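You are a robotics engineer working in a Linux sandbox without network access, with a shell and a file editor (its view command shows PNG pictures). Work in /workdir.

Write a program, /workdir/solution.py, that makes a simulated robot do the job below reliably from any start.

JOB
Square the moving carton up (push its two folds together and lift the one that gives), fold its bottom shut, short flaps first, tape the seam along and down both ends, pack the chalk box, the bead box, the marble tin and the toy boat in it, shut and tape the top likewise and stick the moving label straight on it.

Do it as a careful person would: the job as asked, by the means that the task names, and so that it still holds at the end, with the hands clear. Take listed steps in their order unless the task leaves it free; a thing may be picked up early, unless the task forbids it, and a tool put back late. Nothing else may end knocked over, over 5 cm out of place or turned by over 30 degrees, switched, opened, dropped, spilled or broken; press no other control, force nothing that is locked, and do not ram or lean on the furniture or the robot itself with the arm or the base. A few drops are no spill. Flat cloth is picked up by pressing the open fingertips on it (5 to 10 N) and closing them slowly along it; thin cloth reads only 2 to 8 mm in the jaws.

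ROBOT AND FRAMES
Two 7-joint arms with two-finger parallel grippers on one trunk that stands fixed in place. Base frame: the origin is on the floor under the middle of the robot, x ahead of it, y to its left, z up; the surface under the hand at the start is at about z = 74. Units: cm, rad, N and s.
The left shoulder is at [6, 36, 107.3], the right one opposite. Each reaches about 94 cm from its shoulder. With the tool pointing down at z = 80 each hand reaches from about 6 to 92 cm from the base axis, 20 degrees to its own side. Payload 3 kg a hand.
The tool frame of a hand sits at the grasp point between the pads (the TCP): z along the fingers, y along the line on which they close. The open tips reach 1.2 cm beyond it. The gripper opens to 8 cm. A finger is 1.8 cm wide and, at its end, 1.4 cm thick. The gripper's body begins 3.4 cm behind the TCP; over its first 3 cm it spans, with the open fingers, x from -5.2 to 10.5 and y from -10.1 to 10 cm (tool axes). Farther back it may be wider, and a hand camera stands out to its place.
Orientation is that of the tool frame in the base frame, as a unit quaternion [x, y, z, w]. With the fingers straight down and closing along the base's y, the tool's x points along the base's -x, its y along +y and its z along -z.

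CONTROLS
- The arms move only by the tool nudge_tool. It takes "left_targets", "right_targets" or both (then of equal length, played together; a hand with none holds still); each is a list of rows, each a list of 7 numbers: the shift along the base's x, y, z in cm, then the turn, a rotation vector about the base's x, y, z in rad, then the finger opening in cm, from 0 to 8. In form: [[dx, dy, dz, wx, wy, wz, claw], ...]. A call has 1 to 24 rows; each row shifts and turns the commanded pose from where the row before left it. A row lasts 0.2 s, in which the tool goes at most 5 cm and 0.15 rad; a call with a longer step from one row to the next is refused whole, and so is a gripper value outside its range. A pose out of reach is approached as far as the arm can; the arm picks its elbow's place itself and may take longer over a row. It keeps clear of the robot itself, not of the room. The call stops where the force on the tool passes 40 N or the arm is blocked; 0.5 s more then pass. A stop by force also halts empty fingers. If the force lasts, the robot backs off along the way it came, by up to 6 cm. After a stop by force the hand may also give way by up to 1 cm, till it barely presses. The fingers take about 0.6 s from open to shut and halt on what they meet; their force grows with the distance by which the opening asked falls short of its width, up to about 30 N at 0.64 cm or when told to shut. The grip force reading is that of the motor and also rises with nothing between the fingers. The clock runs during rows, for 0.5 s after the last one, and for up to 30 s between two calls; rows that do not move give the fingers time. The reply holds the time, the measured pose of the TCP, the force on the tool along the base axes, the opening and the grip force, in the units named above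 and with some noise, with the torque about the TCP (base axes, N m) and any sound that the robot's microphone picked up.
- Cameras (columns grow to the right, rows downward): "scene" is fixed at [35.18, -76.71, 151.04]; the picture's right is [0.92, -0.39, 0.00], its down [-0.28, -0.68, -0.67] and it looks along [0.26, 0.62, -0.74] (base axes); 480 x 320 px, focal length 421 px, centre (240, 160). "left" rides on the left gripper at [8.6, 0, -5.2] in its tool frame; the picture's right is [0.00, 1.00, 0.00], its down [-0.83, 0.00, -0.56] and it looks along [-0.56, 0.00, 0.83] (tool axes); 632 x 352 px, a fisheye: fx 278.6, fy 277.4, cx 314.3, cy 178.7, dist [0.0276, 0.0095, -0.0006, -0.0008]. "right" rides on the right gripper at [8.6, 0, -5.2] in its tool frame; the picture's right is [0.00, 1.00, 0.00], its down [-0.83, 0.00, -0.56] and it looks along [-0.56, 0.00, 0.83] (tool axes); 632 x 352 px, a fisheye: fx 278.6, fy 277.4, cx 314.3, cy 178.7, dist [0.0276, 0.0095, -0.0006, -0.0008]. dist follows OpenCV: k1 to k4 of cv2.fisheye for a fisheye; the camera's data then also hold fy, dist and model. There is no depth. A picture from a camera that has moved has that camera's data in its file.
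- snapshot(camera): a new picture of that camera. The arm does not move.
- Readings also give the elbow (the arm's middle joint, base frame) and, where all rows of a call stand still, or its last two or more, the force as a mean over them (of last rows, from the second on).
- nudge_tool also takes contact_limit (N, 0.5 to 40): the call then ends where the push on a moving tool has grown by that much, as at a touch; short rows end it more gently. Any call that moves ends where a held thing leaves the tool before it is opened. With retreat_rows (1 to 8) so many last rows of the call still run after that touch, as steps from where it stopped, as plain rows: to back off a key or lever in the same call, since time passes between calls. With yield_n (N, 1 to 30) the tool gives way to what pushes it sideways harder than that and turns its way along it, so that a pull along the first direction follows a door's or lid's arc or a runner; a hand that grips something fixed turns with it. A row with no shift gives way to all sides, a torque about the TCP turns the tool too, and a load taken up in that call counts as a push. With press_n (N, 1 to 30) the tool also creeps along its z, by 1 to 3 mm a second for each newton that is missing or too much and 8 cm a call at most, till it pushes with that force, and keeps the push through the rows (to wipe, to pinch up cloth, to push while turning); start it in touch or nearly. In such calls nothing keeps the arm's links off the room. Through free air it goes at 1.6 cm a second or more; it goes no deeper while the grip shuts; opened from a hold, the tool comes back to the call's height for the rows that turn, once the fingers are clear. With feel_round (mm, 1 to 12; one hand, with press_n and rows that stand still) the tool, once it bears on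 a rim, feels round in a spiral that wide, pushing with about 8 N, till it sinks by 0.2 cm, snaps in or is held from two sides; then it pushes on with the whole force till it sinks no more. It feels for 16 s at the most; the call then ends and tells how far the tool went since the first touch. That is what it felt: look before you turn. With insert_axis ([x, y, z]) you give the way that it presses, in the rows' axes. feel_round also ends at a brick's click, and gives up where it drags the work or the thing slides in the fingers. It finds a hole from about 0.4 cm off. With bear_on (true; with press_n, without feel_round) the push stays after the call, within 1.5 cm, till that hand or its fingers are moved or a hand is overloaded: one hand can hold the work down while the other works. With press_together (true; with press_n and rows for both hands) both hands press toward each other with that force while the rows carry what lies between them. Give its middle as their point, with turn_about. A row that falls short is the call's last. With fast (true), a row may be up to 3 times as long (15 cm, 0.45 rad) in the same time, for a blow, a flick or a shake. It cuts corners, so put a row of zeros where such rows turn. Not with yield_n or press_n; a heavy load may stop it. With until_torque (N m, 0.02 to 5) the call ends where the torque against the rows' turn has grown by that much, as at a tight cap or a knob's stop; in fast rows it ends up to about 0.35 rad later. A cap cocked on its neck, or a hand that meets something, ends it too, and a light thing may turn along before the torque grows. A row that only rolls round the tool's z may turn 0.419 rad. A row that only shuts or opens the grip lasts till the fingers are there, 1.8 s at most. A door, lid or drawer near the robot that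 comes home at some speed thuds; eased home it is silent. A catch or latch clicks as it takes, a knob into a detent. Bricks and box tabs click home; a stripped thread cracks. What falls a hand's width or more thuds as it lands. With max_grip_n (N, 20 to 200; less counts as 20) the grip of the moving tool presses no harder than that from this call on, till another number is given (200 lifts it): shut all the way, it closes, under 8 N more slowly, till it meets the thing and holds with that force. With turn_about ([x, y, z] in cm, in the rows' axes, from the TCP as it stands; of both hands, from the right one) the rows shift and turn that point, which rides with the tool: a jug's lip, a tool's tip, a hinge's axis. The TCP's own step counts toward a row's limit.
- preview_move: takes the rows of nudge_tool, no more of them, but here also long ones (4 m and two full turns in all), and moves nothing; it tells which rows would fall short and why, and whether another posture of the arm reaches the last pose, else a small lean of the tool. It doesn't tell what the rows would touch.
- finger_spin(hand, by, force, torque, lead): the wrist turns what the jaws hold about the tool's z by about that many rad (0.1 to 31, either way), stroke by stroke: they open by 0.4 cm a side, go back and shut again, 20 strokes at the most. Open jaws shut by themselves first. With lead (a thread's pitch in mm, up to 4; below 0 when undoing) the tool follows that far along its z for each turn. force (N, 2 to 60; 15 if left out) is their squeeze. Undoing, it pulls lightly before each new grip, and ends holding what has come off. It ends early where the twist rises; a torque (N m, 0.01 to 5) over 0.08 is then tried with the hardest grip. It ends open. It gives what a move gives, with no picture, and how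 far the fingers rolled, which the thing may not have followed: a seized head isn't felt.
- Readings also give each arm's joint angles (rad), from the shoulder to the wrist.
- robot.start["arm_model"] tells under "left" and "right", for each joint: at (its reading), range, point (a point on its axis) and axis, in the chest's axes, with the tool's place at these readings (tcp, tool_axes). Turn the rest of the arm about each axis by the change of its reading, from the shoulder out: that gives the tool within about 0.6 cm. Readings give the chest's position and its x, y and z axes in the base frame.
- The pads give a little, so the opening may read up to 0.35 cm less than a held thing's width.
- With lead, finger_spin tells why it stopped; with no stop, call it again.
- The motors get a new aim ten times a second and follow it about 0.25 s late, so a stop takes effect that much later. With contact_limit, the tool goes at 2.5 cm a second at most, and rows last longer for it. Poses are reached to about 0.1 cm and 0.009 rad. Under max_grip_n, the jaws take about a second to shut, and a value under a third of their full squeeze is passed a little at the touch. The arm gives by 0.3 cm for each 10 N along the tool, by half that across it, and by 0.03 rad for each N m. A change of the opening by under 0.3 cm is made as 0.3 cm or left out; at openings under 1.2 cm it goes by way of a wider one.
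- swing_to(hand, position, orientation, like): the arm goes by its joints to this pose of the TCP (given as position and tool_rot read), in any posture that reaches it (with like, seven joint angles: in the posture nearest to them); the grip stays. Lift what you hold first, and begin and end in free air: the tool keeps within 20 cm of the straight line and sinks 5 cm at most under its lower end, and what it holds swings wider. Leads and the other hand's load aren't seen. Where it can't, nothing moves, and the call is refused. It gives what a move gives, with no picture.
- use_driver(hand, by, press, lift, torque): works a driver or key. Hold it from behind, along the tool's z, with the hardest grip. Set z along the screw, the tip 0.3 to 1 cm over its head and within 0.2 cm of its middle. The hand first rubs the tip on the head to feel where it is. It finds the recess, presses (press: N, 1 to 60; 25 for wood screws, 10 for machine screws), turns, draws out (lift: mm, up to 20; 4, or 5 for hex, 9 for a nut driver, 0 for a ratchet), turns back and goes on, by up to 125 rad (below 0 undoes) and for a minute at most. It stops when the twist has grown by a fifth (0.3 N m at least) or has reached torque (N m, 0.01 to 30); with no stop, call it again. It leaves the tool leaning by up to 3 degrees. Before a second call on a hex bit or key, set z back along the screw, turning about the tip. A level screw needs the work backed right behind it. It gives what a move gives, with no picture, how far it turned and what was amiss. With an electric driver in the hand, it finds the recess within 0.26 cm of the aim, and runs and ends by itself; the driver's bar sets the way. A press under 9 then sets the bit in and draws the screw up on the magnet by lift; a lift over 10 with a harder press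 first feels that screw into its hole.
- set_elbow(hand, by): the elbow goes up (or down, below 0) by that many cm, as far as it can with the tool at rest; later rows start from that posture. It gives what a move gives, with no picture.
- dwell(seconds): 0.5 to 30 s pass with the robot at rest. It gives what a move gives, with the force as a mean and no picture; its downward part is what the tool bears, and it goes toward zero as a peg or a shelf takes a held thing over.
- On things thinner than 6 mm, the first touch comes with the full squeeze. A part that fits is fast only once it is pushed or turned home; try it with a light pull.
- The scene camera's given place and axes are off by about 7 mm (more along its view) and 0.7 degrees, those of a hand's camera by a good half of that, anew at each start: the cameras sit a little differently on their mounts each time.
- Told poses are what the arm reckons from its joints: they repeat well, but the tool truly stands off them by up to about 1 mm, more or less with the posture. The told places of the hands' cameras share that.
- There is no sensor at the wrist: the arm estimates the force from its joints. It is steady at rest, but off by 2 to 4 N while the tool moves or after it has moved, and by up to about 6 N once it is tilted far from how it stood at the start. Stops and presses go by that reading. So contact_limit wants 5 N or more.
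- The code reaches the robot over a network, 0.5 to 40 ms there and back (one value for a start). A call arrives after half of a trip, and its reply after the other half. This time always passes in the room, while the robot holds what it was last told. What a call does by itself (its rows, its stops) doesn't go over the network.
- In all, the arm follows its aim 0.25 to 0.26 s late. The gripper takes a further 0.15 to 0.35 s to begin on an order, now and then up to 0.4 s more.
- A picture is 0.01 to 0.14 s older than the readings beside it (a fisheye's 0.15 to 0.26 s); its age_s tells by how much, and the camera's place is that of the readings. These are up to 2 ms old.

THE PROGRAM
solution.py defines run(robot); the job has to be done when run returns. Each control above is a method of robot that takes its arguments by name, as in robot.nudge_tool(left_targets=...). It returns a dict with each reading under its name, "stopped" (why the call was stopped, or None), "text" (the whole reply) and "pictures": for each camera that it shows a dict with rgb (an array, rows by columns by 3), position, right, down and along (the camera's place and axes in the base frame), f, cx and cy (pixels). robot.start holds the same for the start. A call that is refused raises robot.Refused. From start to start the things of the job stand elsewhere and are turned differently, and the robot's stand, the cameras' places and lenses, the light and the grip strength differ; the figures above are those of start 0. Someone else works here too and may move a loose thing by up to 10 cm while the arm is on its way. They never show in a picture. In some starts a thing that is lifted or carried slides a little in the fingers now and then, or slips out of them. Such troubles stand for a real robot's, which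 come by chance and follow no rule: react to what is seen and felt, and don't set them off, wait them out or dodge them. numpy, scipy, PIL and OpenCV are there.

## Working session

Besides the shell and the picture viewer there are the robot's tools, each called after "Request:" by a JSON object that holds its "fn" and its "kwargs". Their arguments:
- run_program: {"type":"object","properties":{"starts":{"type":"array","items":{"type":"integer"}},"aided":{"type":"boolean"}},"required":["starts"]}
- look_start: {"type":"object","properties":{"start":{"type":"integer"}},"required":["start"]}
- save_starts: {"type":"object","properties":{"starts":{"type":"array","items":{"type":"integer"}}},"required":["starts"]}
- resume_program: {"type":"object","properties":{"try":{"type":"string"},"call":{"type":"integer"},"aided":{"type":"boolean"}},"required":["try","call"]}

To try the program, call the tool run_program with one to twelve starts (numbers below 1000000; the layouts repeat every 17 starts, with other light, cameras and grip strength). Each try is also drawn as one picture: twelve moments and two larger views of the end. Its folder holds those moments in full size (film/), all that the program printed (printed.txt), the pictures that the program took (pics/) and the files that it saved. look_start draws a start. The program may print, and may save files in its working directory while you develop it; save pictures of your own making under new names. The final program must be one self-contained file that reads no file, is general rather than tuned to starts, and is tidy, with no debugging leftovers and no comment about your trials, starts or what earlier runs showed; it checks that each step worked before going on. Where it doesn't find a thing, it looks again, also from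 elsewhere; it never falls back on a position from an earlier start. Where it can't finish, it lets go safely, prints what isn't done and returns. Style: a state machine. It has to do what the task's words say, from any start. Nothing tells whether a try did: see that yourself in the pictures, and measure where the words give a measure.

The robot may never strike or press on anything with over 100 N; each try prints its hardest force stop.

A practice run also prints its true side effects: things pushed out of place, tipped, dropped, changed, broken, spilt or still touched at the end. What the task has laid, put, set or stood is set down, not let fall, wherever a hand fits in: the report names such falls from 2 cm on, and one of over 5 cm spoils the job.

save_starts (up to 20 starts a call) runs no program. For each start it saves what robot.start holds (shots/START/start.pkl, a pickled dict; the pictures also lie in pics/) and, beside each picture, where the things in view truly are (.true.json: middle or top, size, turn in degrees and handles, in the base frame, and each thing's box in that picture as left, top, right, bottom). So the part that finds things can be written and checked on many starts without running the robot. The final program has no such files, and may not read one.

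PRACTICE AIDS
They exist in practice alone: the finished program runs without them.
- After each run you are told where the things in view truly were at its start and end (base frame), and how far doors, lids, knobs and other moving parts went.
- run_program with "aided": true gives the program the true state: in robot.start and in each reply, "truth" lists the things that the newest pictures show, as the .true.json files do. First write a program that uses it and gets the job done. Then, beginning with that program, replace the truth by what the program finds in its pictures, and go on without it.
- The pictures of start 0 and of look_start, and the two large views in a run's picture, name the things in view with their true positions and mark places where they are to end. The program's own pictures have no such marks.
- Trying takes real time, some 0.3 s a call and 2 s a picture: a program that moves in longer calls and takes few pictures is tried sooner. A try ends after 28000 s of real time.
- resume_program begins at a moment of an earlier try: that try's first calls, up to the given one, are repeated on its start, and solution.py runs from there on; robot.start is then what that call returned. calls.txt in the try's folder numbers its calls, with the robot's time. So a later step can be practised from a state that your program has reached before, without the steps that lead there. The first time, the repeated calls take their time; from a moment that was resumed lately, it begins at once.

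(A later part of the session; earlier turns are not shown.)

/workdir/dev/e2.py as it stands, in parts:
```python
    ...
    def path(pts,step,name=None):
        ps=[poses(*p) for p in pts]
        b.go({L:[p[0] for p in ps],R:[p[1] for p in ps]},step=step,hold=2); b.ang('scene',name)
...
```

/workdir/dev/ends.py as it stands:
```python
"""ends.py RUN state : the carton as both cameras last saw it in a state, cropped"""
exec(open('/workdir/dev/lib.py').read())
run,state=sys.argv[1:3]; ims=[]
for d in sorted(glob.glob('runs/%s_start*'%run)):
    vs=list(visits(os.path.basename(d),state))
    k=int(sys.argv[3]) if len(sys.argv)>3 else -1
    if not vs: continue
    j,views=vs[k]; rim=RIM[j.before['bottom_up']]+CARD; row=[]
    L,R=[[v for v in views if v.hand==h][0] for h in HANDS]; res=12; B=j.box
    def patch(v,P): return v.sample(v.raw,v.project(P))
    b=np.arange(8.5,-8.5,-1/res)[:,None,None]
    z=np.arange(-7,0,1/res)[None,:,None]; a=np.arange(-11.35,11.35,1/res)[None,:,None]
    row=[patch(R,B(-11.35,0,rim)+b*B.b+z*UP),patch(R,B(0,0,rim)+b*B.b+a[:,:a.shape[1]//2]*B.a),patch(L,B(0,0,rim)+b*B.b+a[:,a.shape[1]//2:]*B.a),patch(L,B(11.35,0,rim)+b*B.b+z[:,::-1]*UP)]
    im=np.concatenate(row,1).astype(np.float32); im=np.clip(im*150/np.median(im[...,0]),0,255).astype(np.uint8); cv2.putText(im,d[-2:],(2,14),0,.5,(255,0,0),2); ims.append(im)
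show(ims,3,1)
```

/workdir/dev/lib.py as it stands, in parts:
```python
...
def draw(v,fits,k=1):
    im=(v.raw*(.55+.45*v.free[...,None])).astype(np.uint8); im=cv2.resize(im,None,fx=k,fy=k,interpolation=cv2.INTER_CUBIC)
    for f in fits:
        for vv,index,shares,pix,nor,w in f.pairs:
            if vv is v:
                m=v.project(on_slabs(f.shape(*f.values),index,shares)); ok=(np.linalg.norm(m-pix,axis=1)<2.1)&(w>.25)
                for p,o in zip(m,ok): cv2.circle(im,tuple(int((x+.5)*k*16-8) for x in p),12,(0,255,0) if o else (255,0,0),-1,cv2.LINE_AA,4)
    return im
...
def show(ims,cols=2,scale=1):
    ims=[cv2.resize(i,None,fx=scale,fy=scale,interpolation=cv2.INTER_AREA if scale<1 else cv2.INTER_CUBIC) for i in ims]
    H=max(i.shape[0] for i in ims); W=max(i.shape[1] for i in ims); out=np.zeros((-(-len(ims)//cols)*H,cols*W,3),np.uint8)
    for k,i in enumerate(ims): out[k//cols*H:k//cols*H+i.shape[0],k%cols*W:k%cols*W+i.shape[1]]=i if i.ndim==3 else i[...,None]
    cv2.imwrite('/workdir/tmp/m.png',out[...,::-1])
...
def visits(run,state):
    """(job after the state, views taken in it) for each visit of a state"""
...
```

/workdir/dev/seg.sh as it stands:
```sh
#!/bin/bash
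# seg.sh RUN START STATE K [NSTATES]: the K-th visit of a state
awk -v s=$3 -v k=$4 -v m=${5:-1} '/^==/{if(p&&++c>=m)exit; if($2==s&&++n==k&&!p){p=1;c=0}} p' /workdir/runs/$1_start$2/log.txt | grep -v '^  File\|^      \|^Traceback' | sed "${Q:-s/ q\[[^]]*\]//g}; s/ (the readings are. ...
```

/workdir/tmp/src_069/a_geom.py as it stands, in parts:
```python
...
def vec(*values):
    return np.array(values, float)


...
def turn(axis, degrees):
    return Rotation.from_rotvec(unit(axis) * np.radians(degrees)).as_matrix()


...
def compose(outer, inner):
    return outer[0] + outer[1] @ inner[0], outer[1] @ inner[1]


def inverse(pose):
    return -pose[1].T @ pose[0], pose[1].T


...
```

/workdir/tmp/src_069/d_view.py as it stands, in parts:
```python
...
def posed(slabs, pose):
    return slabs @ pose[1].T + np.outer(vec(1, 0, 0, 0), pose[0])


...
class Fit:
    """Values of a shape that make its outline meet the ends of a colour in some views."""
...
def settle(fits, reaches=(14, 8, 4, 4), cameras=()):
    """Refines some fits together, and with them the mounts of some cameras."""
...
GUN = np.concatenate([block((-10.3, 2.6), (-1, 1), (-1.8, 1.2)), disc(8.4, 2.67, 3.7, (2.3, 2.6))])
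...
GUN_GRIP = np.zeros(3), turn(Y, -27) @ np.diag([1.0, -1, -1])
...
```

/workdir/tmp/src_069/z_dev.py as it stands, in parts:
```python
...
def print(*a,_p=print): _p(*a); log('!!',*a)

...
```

View /workdir/tmp/m.png

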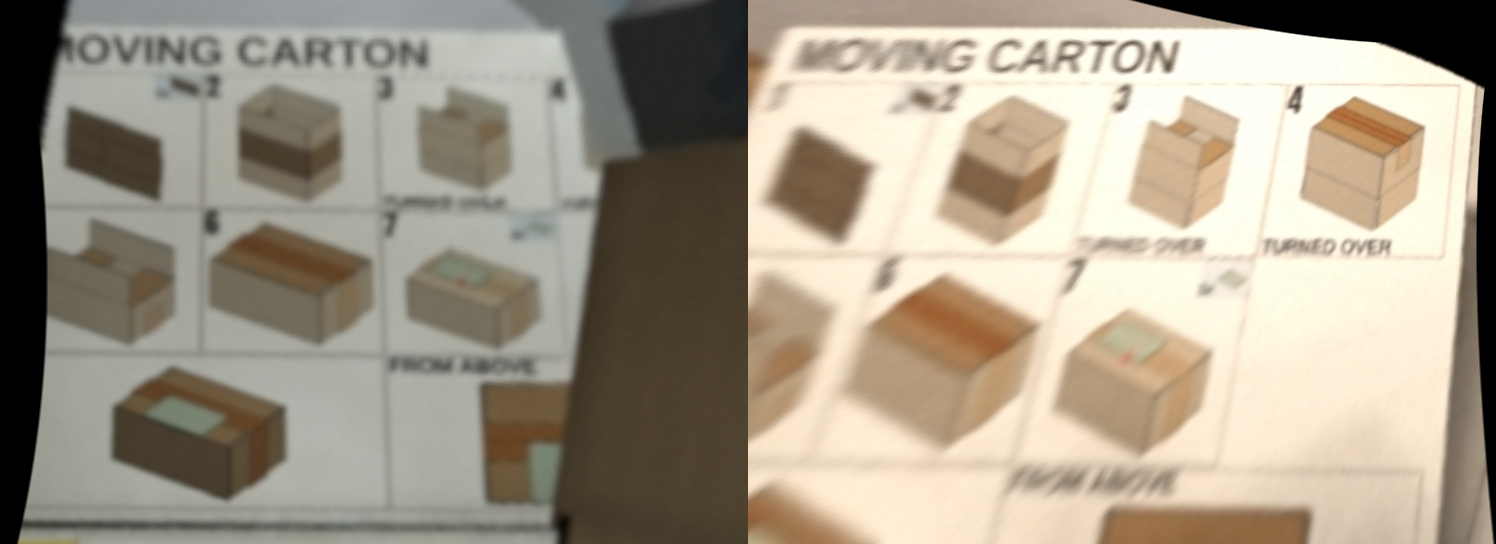

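```bash
cd /workdir; python3 dev/ends.py 069 check_seam 0; W=200 dev/seg.sh 069 76 hold_shut 1 3 | grep -v '^#.*o[0-9.]* *$'; W=200 dev/seg.sh 069 76 take_toy 1 1 | cut -c1-150 | tail -12; W=200 dev/seg.sh 069 79 check_flat 1 3 | cut -c1-150;  Q='s/ F\[[^]]*\]//g' W=250 dev/seg.sh 069 83 turn_over 1 1
```

```text
== hold_shut 126 164s
   fit [61.5 -6.5 123.9 87.5 89.8 85.0 89.6 84.0] 0.93
   fit [61.5 -6.5 123.9 87.5 89.8 85.1 89.7 84.5] 0.93
   A bbf=88 bw=93 fbf=88 ftf=2 lbf=90 lw=87 rbf=90 ([54.9, -10.5, 86.6], -56.0, 90) [61.3, -6.2, 91.1]
== take_gun 135 176s
   fit [67.0 -45.3 -0.3] 0.92
   fit [59.2 -45.3 179.6] 0.66
   fit [67.0 -45.3 -0.3] 0.85
   gun centre [72.0 -43.6 74.0] -0.3
   fit [67.1 -45.1 0.4] 0.87
   fit [59.4 -45.1 180.1] 0.86
   fit [67.1 -45.1 0.5] 0.78
   gun centre [72.0 -43.4 74.0] 0.5
   T red tape gun {'centre': [71.9, -43.5, 78.0], 'yaw': 0.0, 'tilt': 0, 'handles': [[62.5, -45.2, 78.0]]}
   confirm tape gun [67.1 -45.1 0.5]
   fit [67.3 -45.2 0.3] 0.52
   A bbf=88 bw=93 fbf=88 lbf=90 lw=87 rbf=90 ([54.9, -10.5, 86.6], -56.0, 90) [61.3, -6.2, 91.1]
   T red tape gun {'centre': [71.9, -43.5, 78.0], 'yaw': 0.0, 'tilt': 0, 'handles': [[62.5, -45.2, 78.0]]}
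   fit [-0.1 1.0 9.2] 0.54
   gun err centre [0.1 -0.1 0.2] handle [0.1 -0.0 1.8]
== aim_gun 150 191s
!! In aim_gun: the right arm cannot follow the seam
#305 399s sw L[83.8 19.5 89.5] F[-1.2 -0.7 0.6] o7.4 
#306 399s L[83.8 19.4 89.4] F[-1.1 0.7 1.3] o7.4 
#307 preview left hand would fall short: row 3, 4 (row 3: joint 7 at its end (1 is at the shoulder); short by 20.0 cm and 1.239 rad; another posture o
#308 400s L[83.8 19.4 89.5] F[-0.8 0.6 1.4] o7.4 
   fit [83.9 19.7 83.9] 0.87
   fit [83.9 19.7 263.9] 0.87
   toy [83.9 19.7 83.9]
   T chalk box {'centre': [83.8, 19.6, 76.4], 'yaw': 84.0, 'tilt': 0}
#310 402s L[83.8 19.6 82.0] F[1.7 1.4 1.4] o7.4 
#311 404s L[83.8 19.6 79.1] F[2.3 1.5 3.4] o7.4 stopped in row 9 (left hand): the force on the tool changed by as much as was asked
!! In take_toy: a move ended early (stopped in row 9 (left hand): the force on the tool changed by as much as was asked
#312 408s L[83.9 21.6 104.5] F[0.8 2.5 0.1] o7.4 
== check_flat 35 40s
#37 41s L[49.6 13.2 86.9] F[-1.0 -0.1 0.0] o2.0 R[49.6 -26.6 87.0] F[-1.1 -1.1 0.3] o2.0 
#39 42s L[49.6 13.3 99.3] F[0.2 -1.6 0.3] o2.0 
#40 44s sw R[49.7 -27.9 89.8] F[-0.8 -0.6 0.1] o2.0 
#41 46s sw R[49.5 -26.7 99.4] F[-0.9 -0.2 -1.2] o2.0 
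#42 46s R[49.6 -26.6 99.4] F[-0.7 -0.3 -1.3] o2.0 
#44 47s L[49.6 12.3 99.0] F[-0.8 -1.0 0.1] o2.0 R[49.6 -25.6 99.2] F[-0.8 -0.6 -0.3] o2.0 
   fit [49.6 12.0 -90.1 2.2] 0.93
   fit [49.6 12.0 -90.1 2.4] 0.94
   fit [49.6 11.9 -89.5 31.9] 0.49
   fit [62.0 29.5 -2.0] 0.84
   A bw=178 lw=2 ([49.9, 0.8, 74.2], -90.0, 0) [45.4, 0.8, 81.8]
== open_up 46 47s
#48 49s L[49.5 13.2 99.2] F[0.1 -1.2 0.0] o2.0 R[49.5 -26.6 99.4] F[-0.8 -0.4 -0.1] o2.0 
#50 50s L[48.4 13.5 89.4] F[-0.7 -0.4 -0.2] o5.0 
#51 52s sw R[48.2 -26.7 89.9] F[-1.7 -0.5 -0.2] o2.0 
#52 53s R[48.2 -26.6 89.9] F[-1.3 -0.5 -0.2] o5.0 
#54 53s L[48.4 13.5 89.4] F[-0.2 -0.1 -0.9] o5.0 R[48.3 -26.6 89.9] F[-1.3 -0.6 -0.3] o5.0 
#55 55s L[48.3 13.5 76.8] F[-0.5 -0.3 0.2] o5.0 R[48.3 -26.6 77.4] F[-2.4 -0.9 0.3] o5.0 
#56 57s L[48.3 12.9 75.3] F[0.2 1.1 -0.6] o5.0 R[48.3 -26.0 75.9] F[-1.0 -1.7 -0.9] o5.0 
#57 61s L[48.5 12.8 75.3] F[-1.2 26.1 5.5] o5.0 R[48.3 -25.9 76.7] F[-0.8 -24.8 0.2] o5.0 
#58 66s L[48.4 13.0 75.5] F[-0.1 -1.1 0.7] o5.0 R[48.3 -25.4 80.4] F[-0.1 -1.5 0.2] o5.0 
#59 67s L[48.4 13.6 75.3] F[-0.2 -0.4 0.8] o5.0 R[48.2 -26.6 78.5] F[-0.5 -0.4 -0.2] o5.0 
#60 71s L[48.4 12.8 75.4] F[-0.6 4.4 -1.2] o5.0 R[48.4 -25.1 77.9] F[-0.3 -4.6 0.1] o5.0 
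#61 76s L[52.8 2.0 76.1] F[0.4 1.2 -0.4] o5.0 R[52.7 -28.4 86.8] F[-1.5 -2.2 -0.2] o5.0 
#62 78s L[52.7 2.1 76.2] F[0.4 0.2 -2.0] o5.0 R[52.6 -26.4 87.4] F[-0.8 -2.8 0.0] o5.0 
#63 79s L[52.7 2.1 76.2] F[-0.5 1.6 0.8] o5.0 R[52.6 -24.9 87.8] F[-0.3 -1.7 -0.8] o5.0 stopped in row 5 (left hand): the force on the tool passed its
!! In open_up: a move ended early (stopped in row 5 (left hand): the force on the tool passed its limit at 40 N
#64 83s L[52.7 4.5 104.7] F[-1.2 -1.1 -0.4] o5.0 R[52.7 -25.4 104.7] F[-0.4 -0.8 -0.8] o5.0 
== check_flat 64 83s
#67 84s L[49.6 12.5 99.2] F[0.0 -1.1 -0.6] o2.0 R[49.5 -25.5 99.2] F[-0.4 -0.8 -0.9] o2.0 
   fit [54.5 12.6 -94.8 -0.5] 0.22
   fit [50.4 12.1 -88.0 20.1] 0.00
   fit [51.1 11.7 -89.6 44.4] 0.07
   fit [52.6 11.7 -77.0 -1.4] 0.25
   fit [53.9 7.3 -89.2 25.5] 0.89
   fit [54.0 7.3 -89.5 26.0] 0.89
   fit [62.0 29.5 -2.2] 0.84
   A bw=154 lw=26 ([54.2, -3.8, 74.2], -90.0, 0) [49.8, -3.8, 81.8]
== turn_over 209 278s
#211 280s L[50.9 11.9 109.3] o8.0 q[-1.3 0.7 1.9 2.2 -0.7 1.1 0.0] R[64.7 -23.8 109.3] o8.0 q[-1.0 0.8 1.6 1.7 -0.7 1.5 -1.5] 
#212 283s sw L[47.0 10.1 101.9] o8.0 q[-1.4 0.5 2.1 2.7 1.1 -0.2 -1.5] 
#213 284s L[47.1 10.0 102.0] o8.0 q[-1.5 0.5 2.2 2.7 1.1 -0.2 -1.5] 
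#216 285s R[69.3 -22.7 102.0] o8.0 q[-0.8 1.2 1.4 1.3 -0.4 1.6 -1.7] 
#217 286s L[47.1 8.8 101.7] o8.0 q[-1.3 0.5 2.1 2.7 1.1 -0.2 -1.5] R[69.3 -21.6 101.7] o8.0 q[-0.8 1.2 1.4 1.3 -0.4 1.6 -1.7] 
#218 287s L[48.9 6.4 88.8] o8.0 q[-0.6 0.7 1.2 2.7 0.3 -0.6 -1.1] R[67.5 -19.1 88.6] o8.0 q[-0.8 1.4 1.3 1.5 -0.5 1.4 -1.7] 
   confirm carton [58.2 -6.4 126.2 87.2 87.2 85.0 86.2 84.7]
   fit [58.2 -6.5 124.4 85.1 87.2 85.0 84.8 84.7] 0.69
   A bbf=88 fbf=88 lbf=90 lw=88 rbf=90 rw=88 ([51.8, -10.4, 86.6], -54.0, 90) [58.0, -5.9, 91.1]
#221 289s L[49.8 5.3 87.0] o8.0 q[-0.4 0.7 1.0 2.6 0.1 -0.6 -0.8] R[66.3 -17.4 85.7] o8.0 q[-0.8 1.4 1.3 1.5 -0.6 1.3 -1.7] left hand out of reach: row 1 (row 1: joint 6 at its end (1 is at the shoulder); short by 1.4 cm and 0.0 rad)
!! In turn_over: a move ended early (out of reach)
#222 291s L[47.6 8.2 104.7] o8.0 q[-1.6 0.4 2.1 2.8 -0.1 -0.1 -0.4] R[68.3 -20.3 104.8] o8.0 q[-0.8 1.2 1.4 1.4 -0.4 1.6 -1.7] 
```

View /workdir/tmp/m.png

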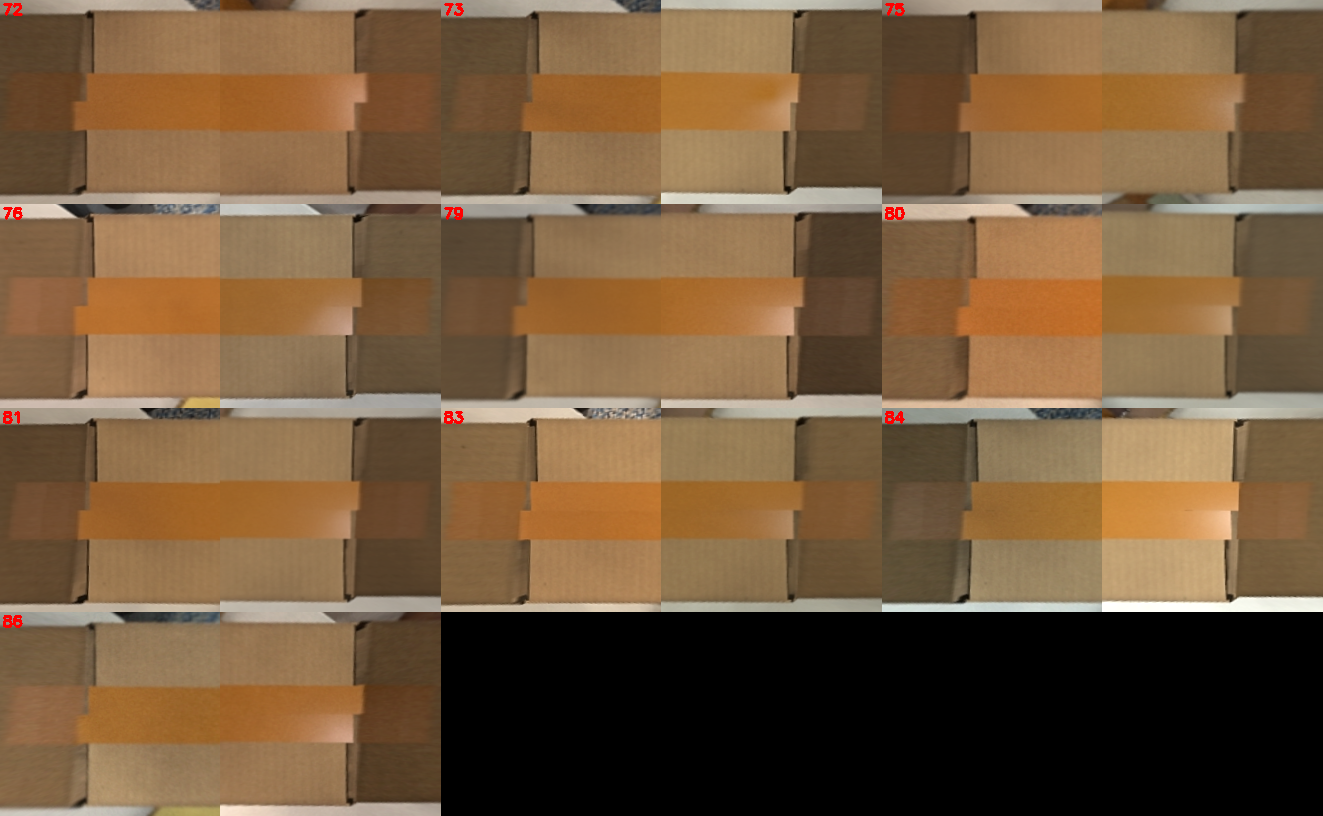

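```bash
cd /workdir; cat > tmp/t9.py <<'E'
exec(open('/workdir/dev/lib.py').read())
rows=[]
for d in sorted(glob.glob('runs/06[689]_start*')):
    run=os.path.basename(d)
    for state,k in (('take_gun',-1),('aim_gun',0),('return_gun',0)):
        for j,views in visits(run,state):
            if not views: continue
            v=views[k]; t=v.truth.get('red tape gun'); st=v.state
            if not t or not 1.6<st['right_opening']<2.8: continue
            hand=(np.array(st['right_position']),Rotation.from_quat(st['right_tool_rot']).as_matrix())
            g=inverse(compose(hand,inverse(GUN_GRIP))); c=g[0]+g[1]@t['centre']; h=g[0]+g[1]@t['handles'][0]
            pitch=-np.degrees(np.arctan2(c[2]-h[2],c[0]-h[0])); up=h[2]-4.4*np.tan(np.radians(pitch))
            rows.append((run,state,v,hand,(h[0]+4.4,up,pitch)))
pickle.dump([(r,s,v.file,t) for r,s,v,h,t in rows],open('tmp/guns.pkl','wb'))
def held(along, up, pitch): return compose(inverse(GUN_GRIP), (vec(along, 0, up), turn(Y, pitch)))
ims=[];E=[]
for run,state,v,hand,true in rows:
    fit = settle([Fit(lambda *slip: posed(GUN, compose(hand, held(*slip))), "red", [v], (0, 0, 0),(2, 2, 10), 0.25)],(40,20,8,4))
    e=fit.values-true; side=e[1]-19*np.radians(e[2]); E.append((*e,side))
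    if abs(side)>1 or abs(true[2])>4 or abs(true[0])>.8: print(run,state,np.array(true),fit.values,'%.2f'%fit.agreement,'roller side err %.1f'%side); ims.append(draw(v,[fit])[60:,130:500])
E=np.array(E); print(len(E),E.mean(0),E.std(0)); show(ims[:8],4,1)
E
python3 tmp/t9.py
```

```text
066_start53 return_gun [ 0.1  0.  -1.9] [0.  0.8 5.5] 0.48 roller side err -1.7
066_start54 return_gun [ -0.3  -0.1 -14.4] [-1.2 -0.5 12.7] 0.06 roller side err -9.4
069_start76 take_gun [-0.2 -0.  -0.7] [-0.1  1.   9.2] 0.54 roller side err -2.3
069_start79 take_gun [-0.1 -0.1 -0.2] [-0.1  0.7  7.8] 0.58 roller side err -1.8
069_start80 take_gun [-0.1  0.  -0.7] [0.2 1.1 8. ] 0.51 roller side err -1.8
069_start80 return_gun [ 0.  -0.1  1. ] [0.2 1.  9.9] 0.49 roller side err -1.9
069_start86 take_gun [ 0.2 -0.  -0.8] [0.1 1.  8.1] 0.54 roller side err -2.0
069_start86 take_gun [-0.1 -0.1 -0.2] [-0.1  0.8  7. ] 0.55 roller side err -1.5
069_start86 return_gun [ 0.2 -0.  -0.6] [0.1 0.9 8.1] 0.55 roller side err -1.9
069_start86 return_gun [-0.  -0.1  0.8] [-0.2  0.8  8.7] 0.55 roller side err -1.7
152 [ 0.2  0.1  2.  -0.6] [0.2 0.3 2.9 0.8]
```

View /workdir/tmp/m.png

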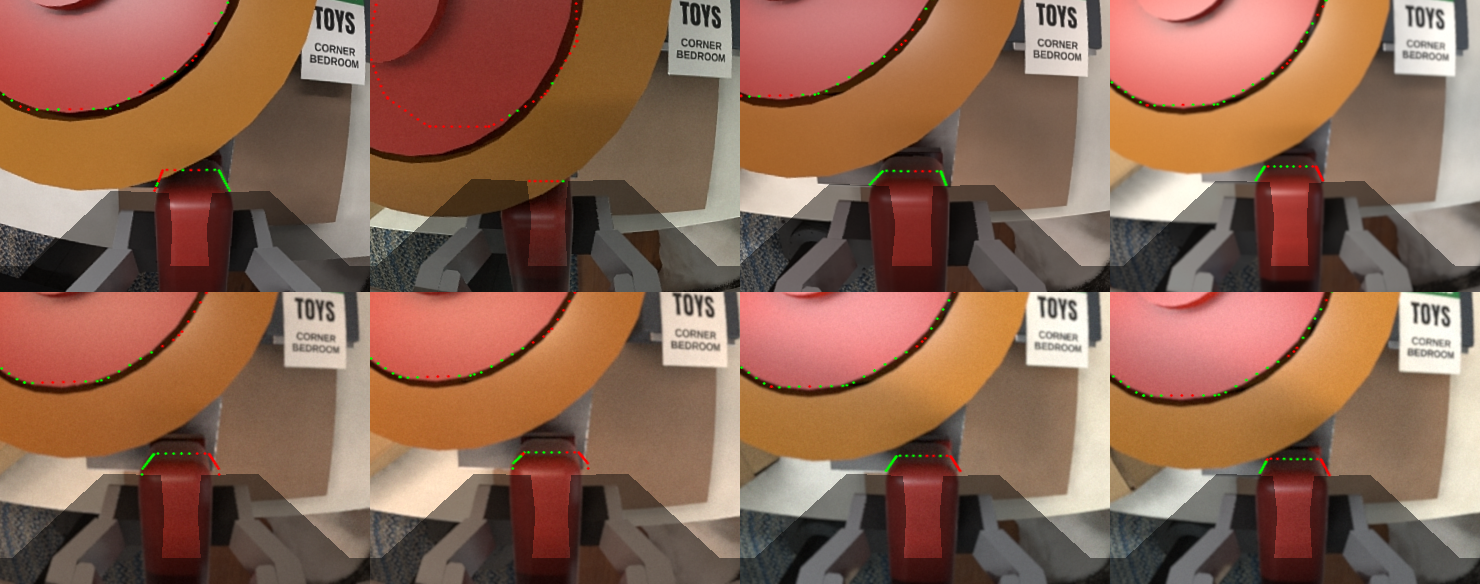

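```bash
cd /workdir && ls && wc -l src/*.py && cat dev/mk.py && cat dev/main.py && cat src/z_dev.py
```

```text
__pycache__
dev
pics
runs
shots
solution.py
src
start0
tmp
  149 src/a_geom.py
  129 src/b_kin.py
  191 src/c_arms.py
  328 src/d_view.py
  210 src/e_eyes.py
  716 src/p_job.py
   80 src/z_dev.py
 1803 total
#!/usr/bin/env python3
# mk.py [stop=STATE] [from=RUN:STATE[:k]] [extra files]
import sys,glob,base64,os,py_compile
os.chdir('/workdir'); o=dict(a.split('=') for a in sys.argv[1:] if '=' in a); extra=[a for a in sys.argv[1:] if '=' not in a]
ck=''
if 'from' in o:
    r,st,*k=o['from'].split(':'); d=glob.glob('runs/%s*'%r)[0]; f=sorted(glob.glob(d+'/ck_*_%s.pkl'%st),key=lambda f:int(os.path.basename(f).split('_')[1]))[int(k[0]) if k else -1]
    ck=base64.b64encode(open(f,'rb').read()).decode(); print('resume',os.path.basename(d),int(os.path.basename(f).split('_')[1]))
src=''.join(open(f).read() for f in sorted(glob.glob('src/[a-y]_*.py'))+['src/z_dev.py']+extra+['dev/main.py'])
open('solution.py','w').write(src+'\nSTOP=%r\nCHECK=%r\n'%(o.get('stop'),ck)); py_compile.compile('solution.py',doraise=True)

RENAME={'find_toy':'take_toy'}
def run(robot):
    import base64
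    job=Job(robot); state='survey'
    for t in robot.start.get('truth') or []: TRUTH[t['name']]=dict(t,n=0)
    if CHECK:
        ck=pickle.loads(base64.b64decode(CHECK)); state=ck['state']; NCALL[0]=ck['n']; TRUTH.update(ck['truth'])
        un=lambda v:Place(*v[1:]) if isinstance(v,tuple) and len(v)==4 and isinstance(v[0],str) and v[0]=='Place' else {k:un(x) for k,x in v.items()} if isinstance(v,dict) else v
        job.__dict__.update(un(ck['job'])); job.visits=Counter(job.visits); job.arms.load,job.arms.lost=ck.get('load',(None,None)); job.toys=[t for t in TOYS if t.name in ck.get('toys',[t.name])]; state=RENAME.get(state,state); job.arms.aim,job.arms.claw=ck['aim'],ck['claw']; [job.eyes.cameras[h].__dict__.update(ck['cams'][h]) for h in HANDS]; job.eyes.__dict__.update(un(ck['eyes']))
    else: pickle.dump(robot.start,open('start.pkl','wb'))
    pk=lambda v:('Place',v.x,v.y,v.yaw) if isinstance(v,Place) else {k:pk(x) for k,x in v.items() if k not in('arms','eyes','toys')} if isinstance(v,dict) else v
    while state:
        STATE[0]=state; log('==',state,NCALL[0],'%.0fs'%job.arms.readings['t'])
        pickle.dump(dict(toys=[t.name for t in job.toys],state=state,n=NCALL[0],truth=TRUTH,job=pk(job.__dict__),cams={h:c.__dict__ for h,c in job.eyes.cameras.items()},eyes=pk({k:v for k,v in job.eyes.__dict__.items() if k not in('cameras','first','fits','newest')}),aim=job.arms.aim,load=(job.arms.load,job.arms.lost),claw=job.arms.claw),open('ck_%03d_%s.pkl'%(NCALL[0],state),'wb'))
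        if state==STOP or not hasattr(job,state): break
        try: state=job.step(state) if hasattr(job,'step') else getattr(job,state)()
        except Exception: log(traceback.format_exc()[-900:]); break
# ---- dev only
import pickle, json, time, traceback
np.set_printoptions(precision=1, suppress=True, linewidth=220)
_log=open('log.txt','w')
def log(*a): _log.write(' '.join(str(x) for x in a)+'\n'); _log.flush()
TRUTH={}; NCALL=[0]; QUIET=[False]
def _f(v): return '['+' '.join('%.1f'%x for x in v)+']'
_call=Arms.call
def _logged(self,name,**kw):
    try: rep=_call(self,name,**kw)
    except Exception as e: log('REFUSED',name,e); raise
    NCALL[0]+=1
    if name=='snapshot':
        for t in rep.get('truth') or []: TRUTH[t['name']]=dict(t,n=NCALL[0])
        return rep
    if name=='preview_move':
        if 'short' in rep['text']: log('#%d preview'%NCALL[0],rep['text'][:220])
        return rep
    hs=[h for h in HANDS if h+'_targets' in kw or kw.get('hand')==h]
    ex=[l for l in rep['text'].split('\n') if not l.startswith(('t:','left_','right_','chest','left joints','right joints','stops so far'))]
    if not QUIET[0] or ex and not ex[0].startswith('heard'):
        log('#%d %.0fs%s'%(NCALL[0],rep['t'],' sw' if name=='swing_to' else ''),*['%s%s F%s o%.1f q%s'%(h[0].upper(),_f(self.pose(h)[0]),_f(self.force(h)),self.opening(h),_f(self.joints(h))) for h in hs],' | '.join(ex)[:200])
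    return rep
Arms.call=_logged
import sys
def _pic(self,cam,_o=Arms.picture):
    pic=_o(self,cam); tr=self.readings.get('truth'); name='%03d_%s_%s'%(NCALL[0],STATE[0],cam[0])
    pickle.dump({'pic':pic,'truth':tr,'state':{k:v for k,v in self.readings.items() if k.startswith(('left','right','t'))and k!='truth'}},open(name+'.pkl','wb')); cv2.imwrite(name+'.png',pic['rgb'][:,:,::-1]); return pic
Arms.picture=_pic; STATE=['']
def tell(*keys):
    for n,t in TRUTH.items():
        if any(k in n for k in keys) and t['n']>=NCALL[0]-1: log('   T',n,{k:v for k,v in t.items() if k in('centre','top','yaw','tilt','now','handles')})
def angles():
    c=TRUTH.get('moving carton'); i=TRUTH.get('moving carton inside'); new=lambda t:t and t['n']>=NCALL[0]-1
    log('   A',' '.join('%s=%.0f'%(''.join(w[0] for w in n.split()[2:]),t['now']) for n,t in sorted(TRUTH.items()) if 'now' in t and new(t) and abs(t['now'])>1.5), new(c) and (c['centre'],c['yaw'],c['tilt']), new(i) and i['top'])
def _settle(fits,*a,_o=settle,**k):
    r=_o(fits,*a,**k); log('   fit',*['%s %.2f'%(_f(f.values),f.agreement) for f in fits]); return r
settle=_settle
def _wrapeyes(name):
    o=getattr(Eyes,name)
    def w(self,*a,**k):
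        try: return o(self,*a,**k)
        finally: angles()
    setattr(Eyes,name,w)
for _n in ('calibrate','lying','box','confirm'): _wrapeyes(_n)
def _gih(self,_o=Eyes.gun_in_hand):
    r=_o(self); t=TRUTH.get('red tape gun')
    if t and t['n']>=NCALL[0]-1:
        g=compose(self.arms.pose(RIGHT),r); log('   gun err centre',_f(g[0]+g[1]@vec(5,1.67,0)-t['centre']),'handle',_f(g[0]+g[1]@vec(-4.4,0,0)-t['handles'][0]))
    return r
Eyes.gun_in_hand=_gih
def _gun(self,*a,_o=Eyes.gun):
    r=_o(self,*a); log('   gun centre',_f(r(5,1.67)),'%.1f'%r.yaw); tell('gun'); return r
Eyes.gun=_gun
def _toy(self,toy,*a,_o=Eyes.toy):
    r=_o(self,toy,*a); log('   toy',r and _f(r.values)); tell(toy.name); return r
Eyes.toy=_toy
def _pack(self,_o=Job.pack_toy):
    try: return _o(self)
    finally: tell('chalk','bead','tin','boat'); angles()
Job.pack_toy=_pack
def _look(self,*a,_o=Eyes.look):
    r=_o(self,*a)
    if 'label' in STATE[0]: tell('moving label')
    return r
Eyes.look=_look

def print(*a,_p=print): _p(*a); log('!!',*a)

def _conf(self,what,*a,_o=Eyes.confirm):
    log('   confirm',what,_f(a[3]))
    try: return _o(self,what,*a)
    finally:
        if 'carton' not in what: tell(what)
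Eyes.confirm=_conf

def _conft(self,toy,*a,_o=Eyes.confirm_toy):
    try: return _o(self,toy,*a)
    finally: tell(toy.name)
Eyes.confirm_toy=_conft
```

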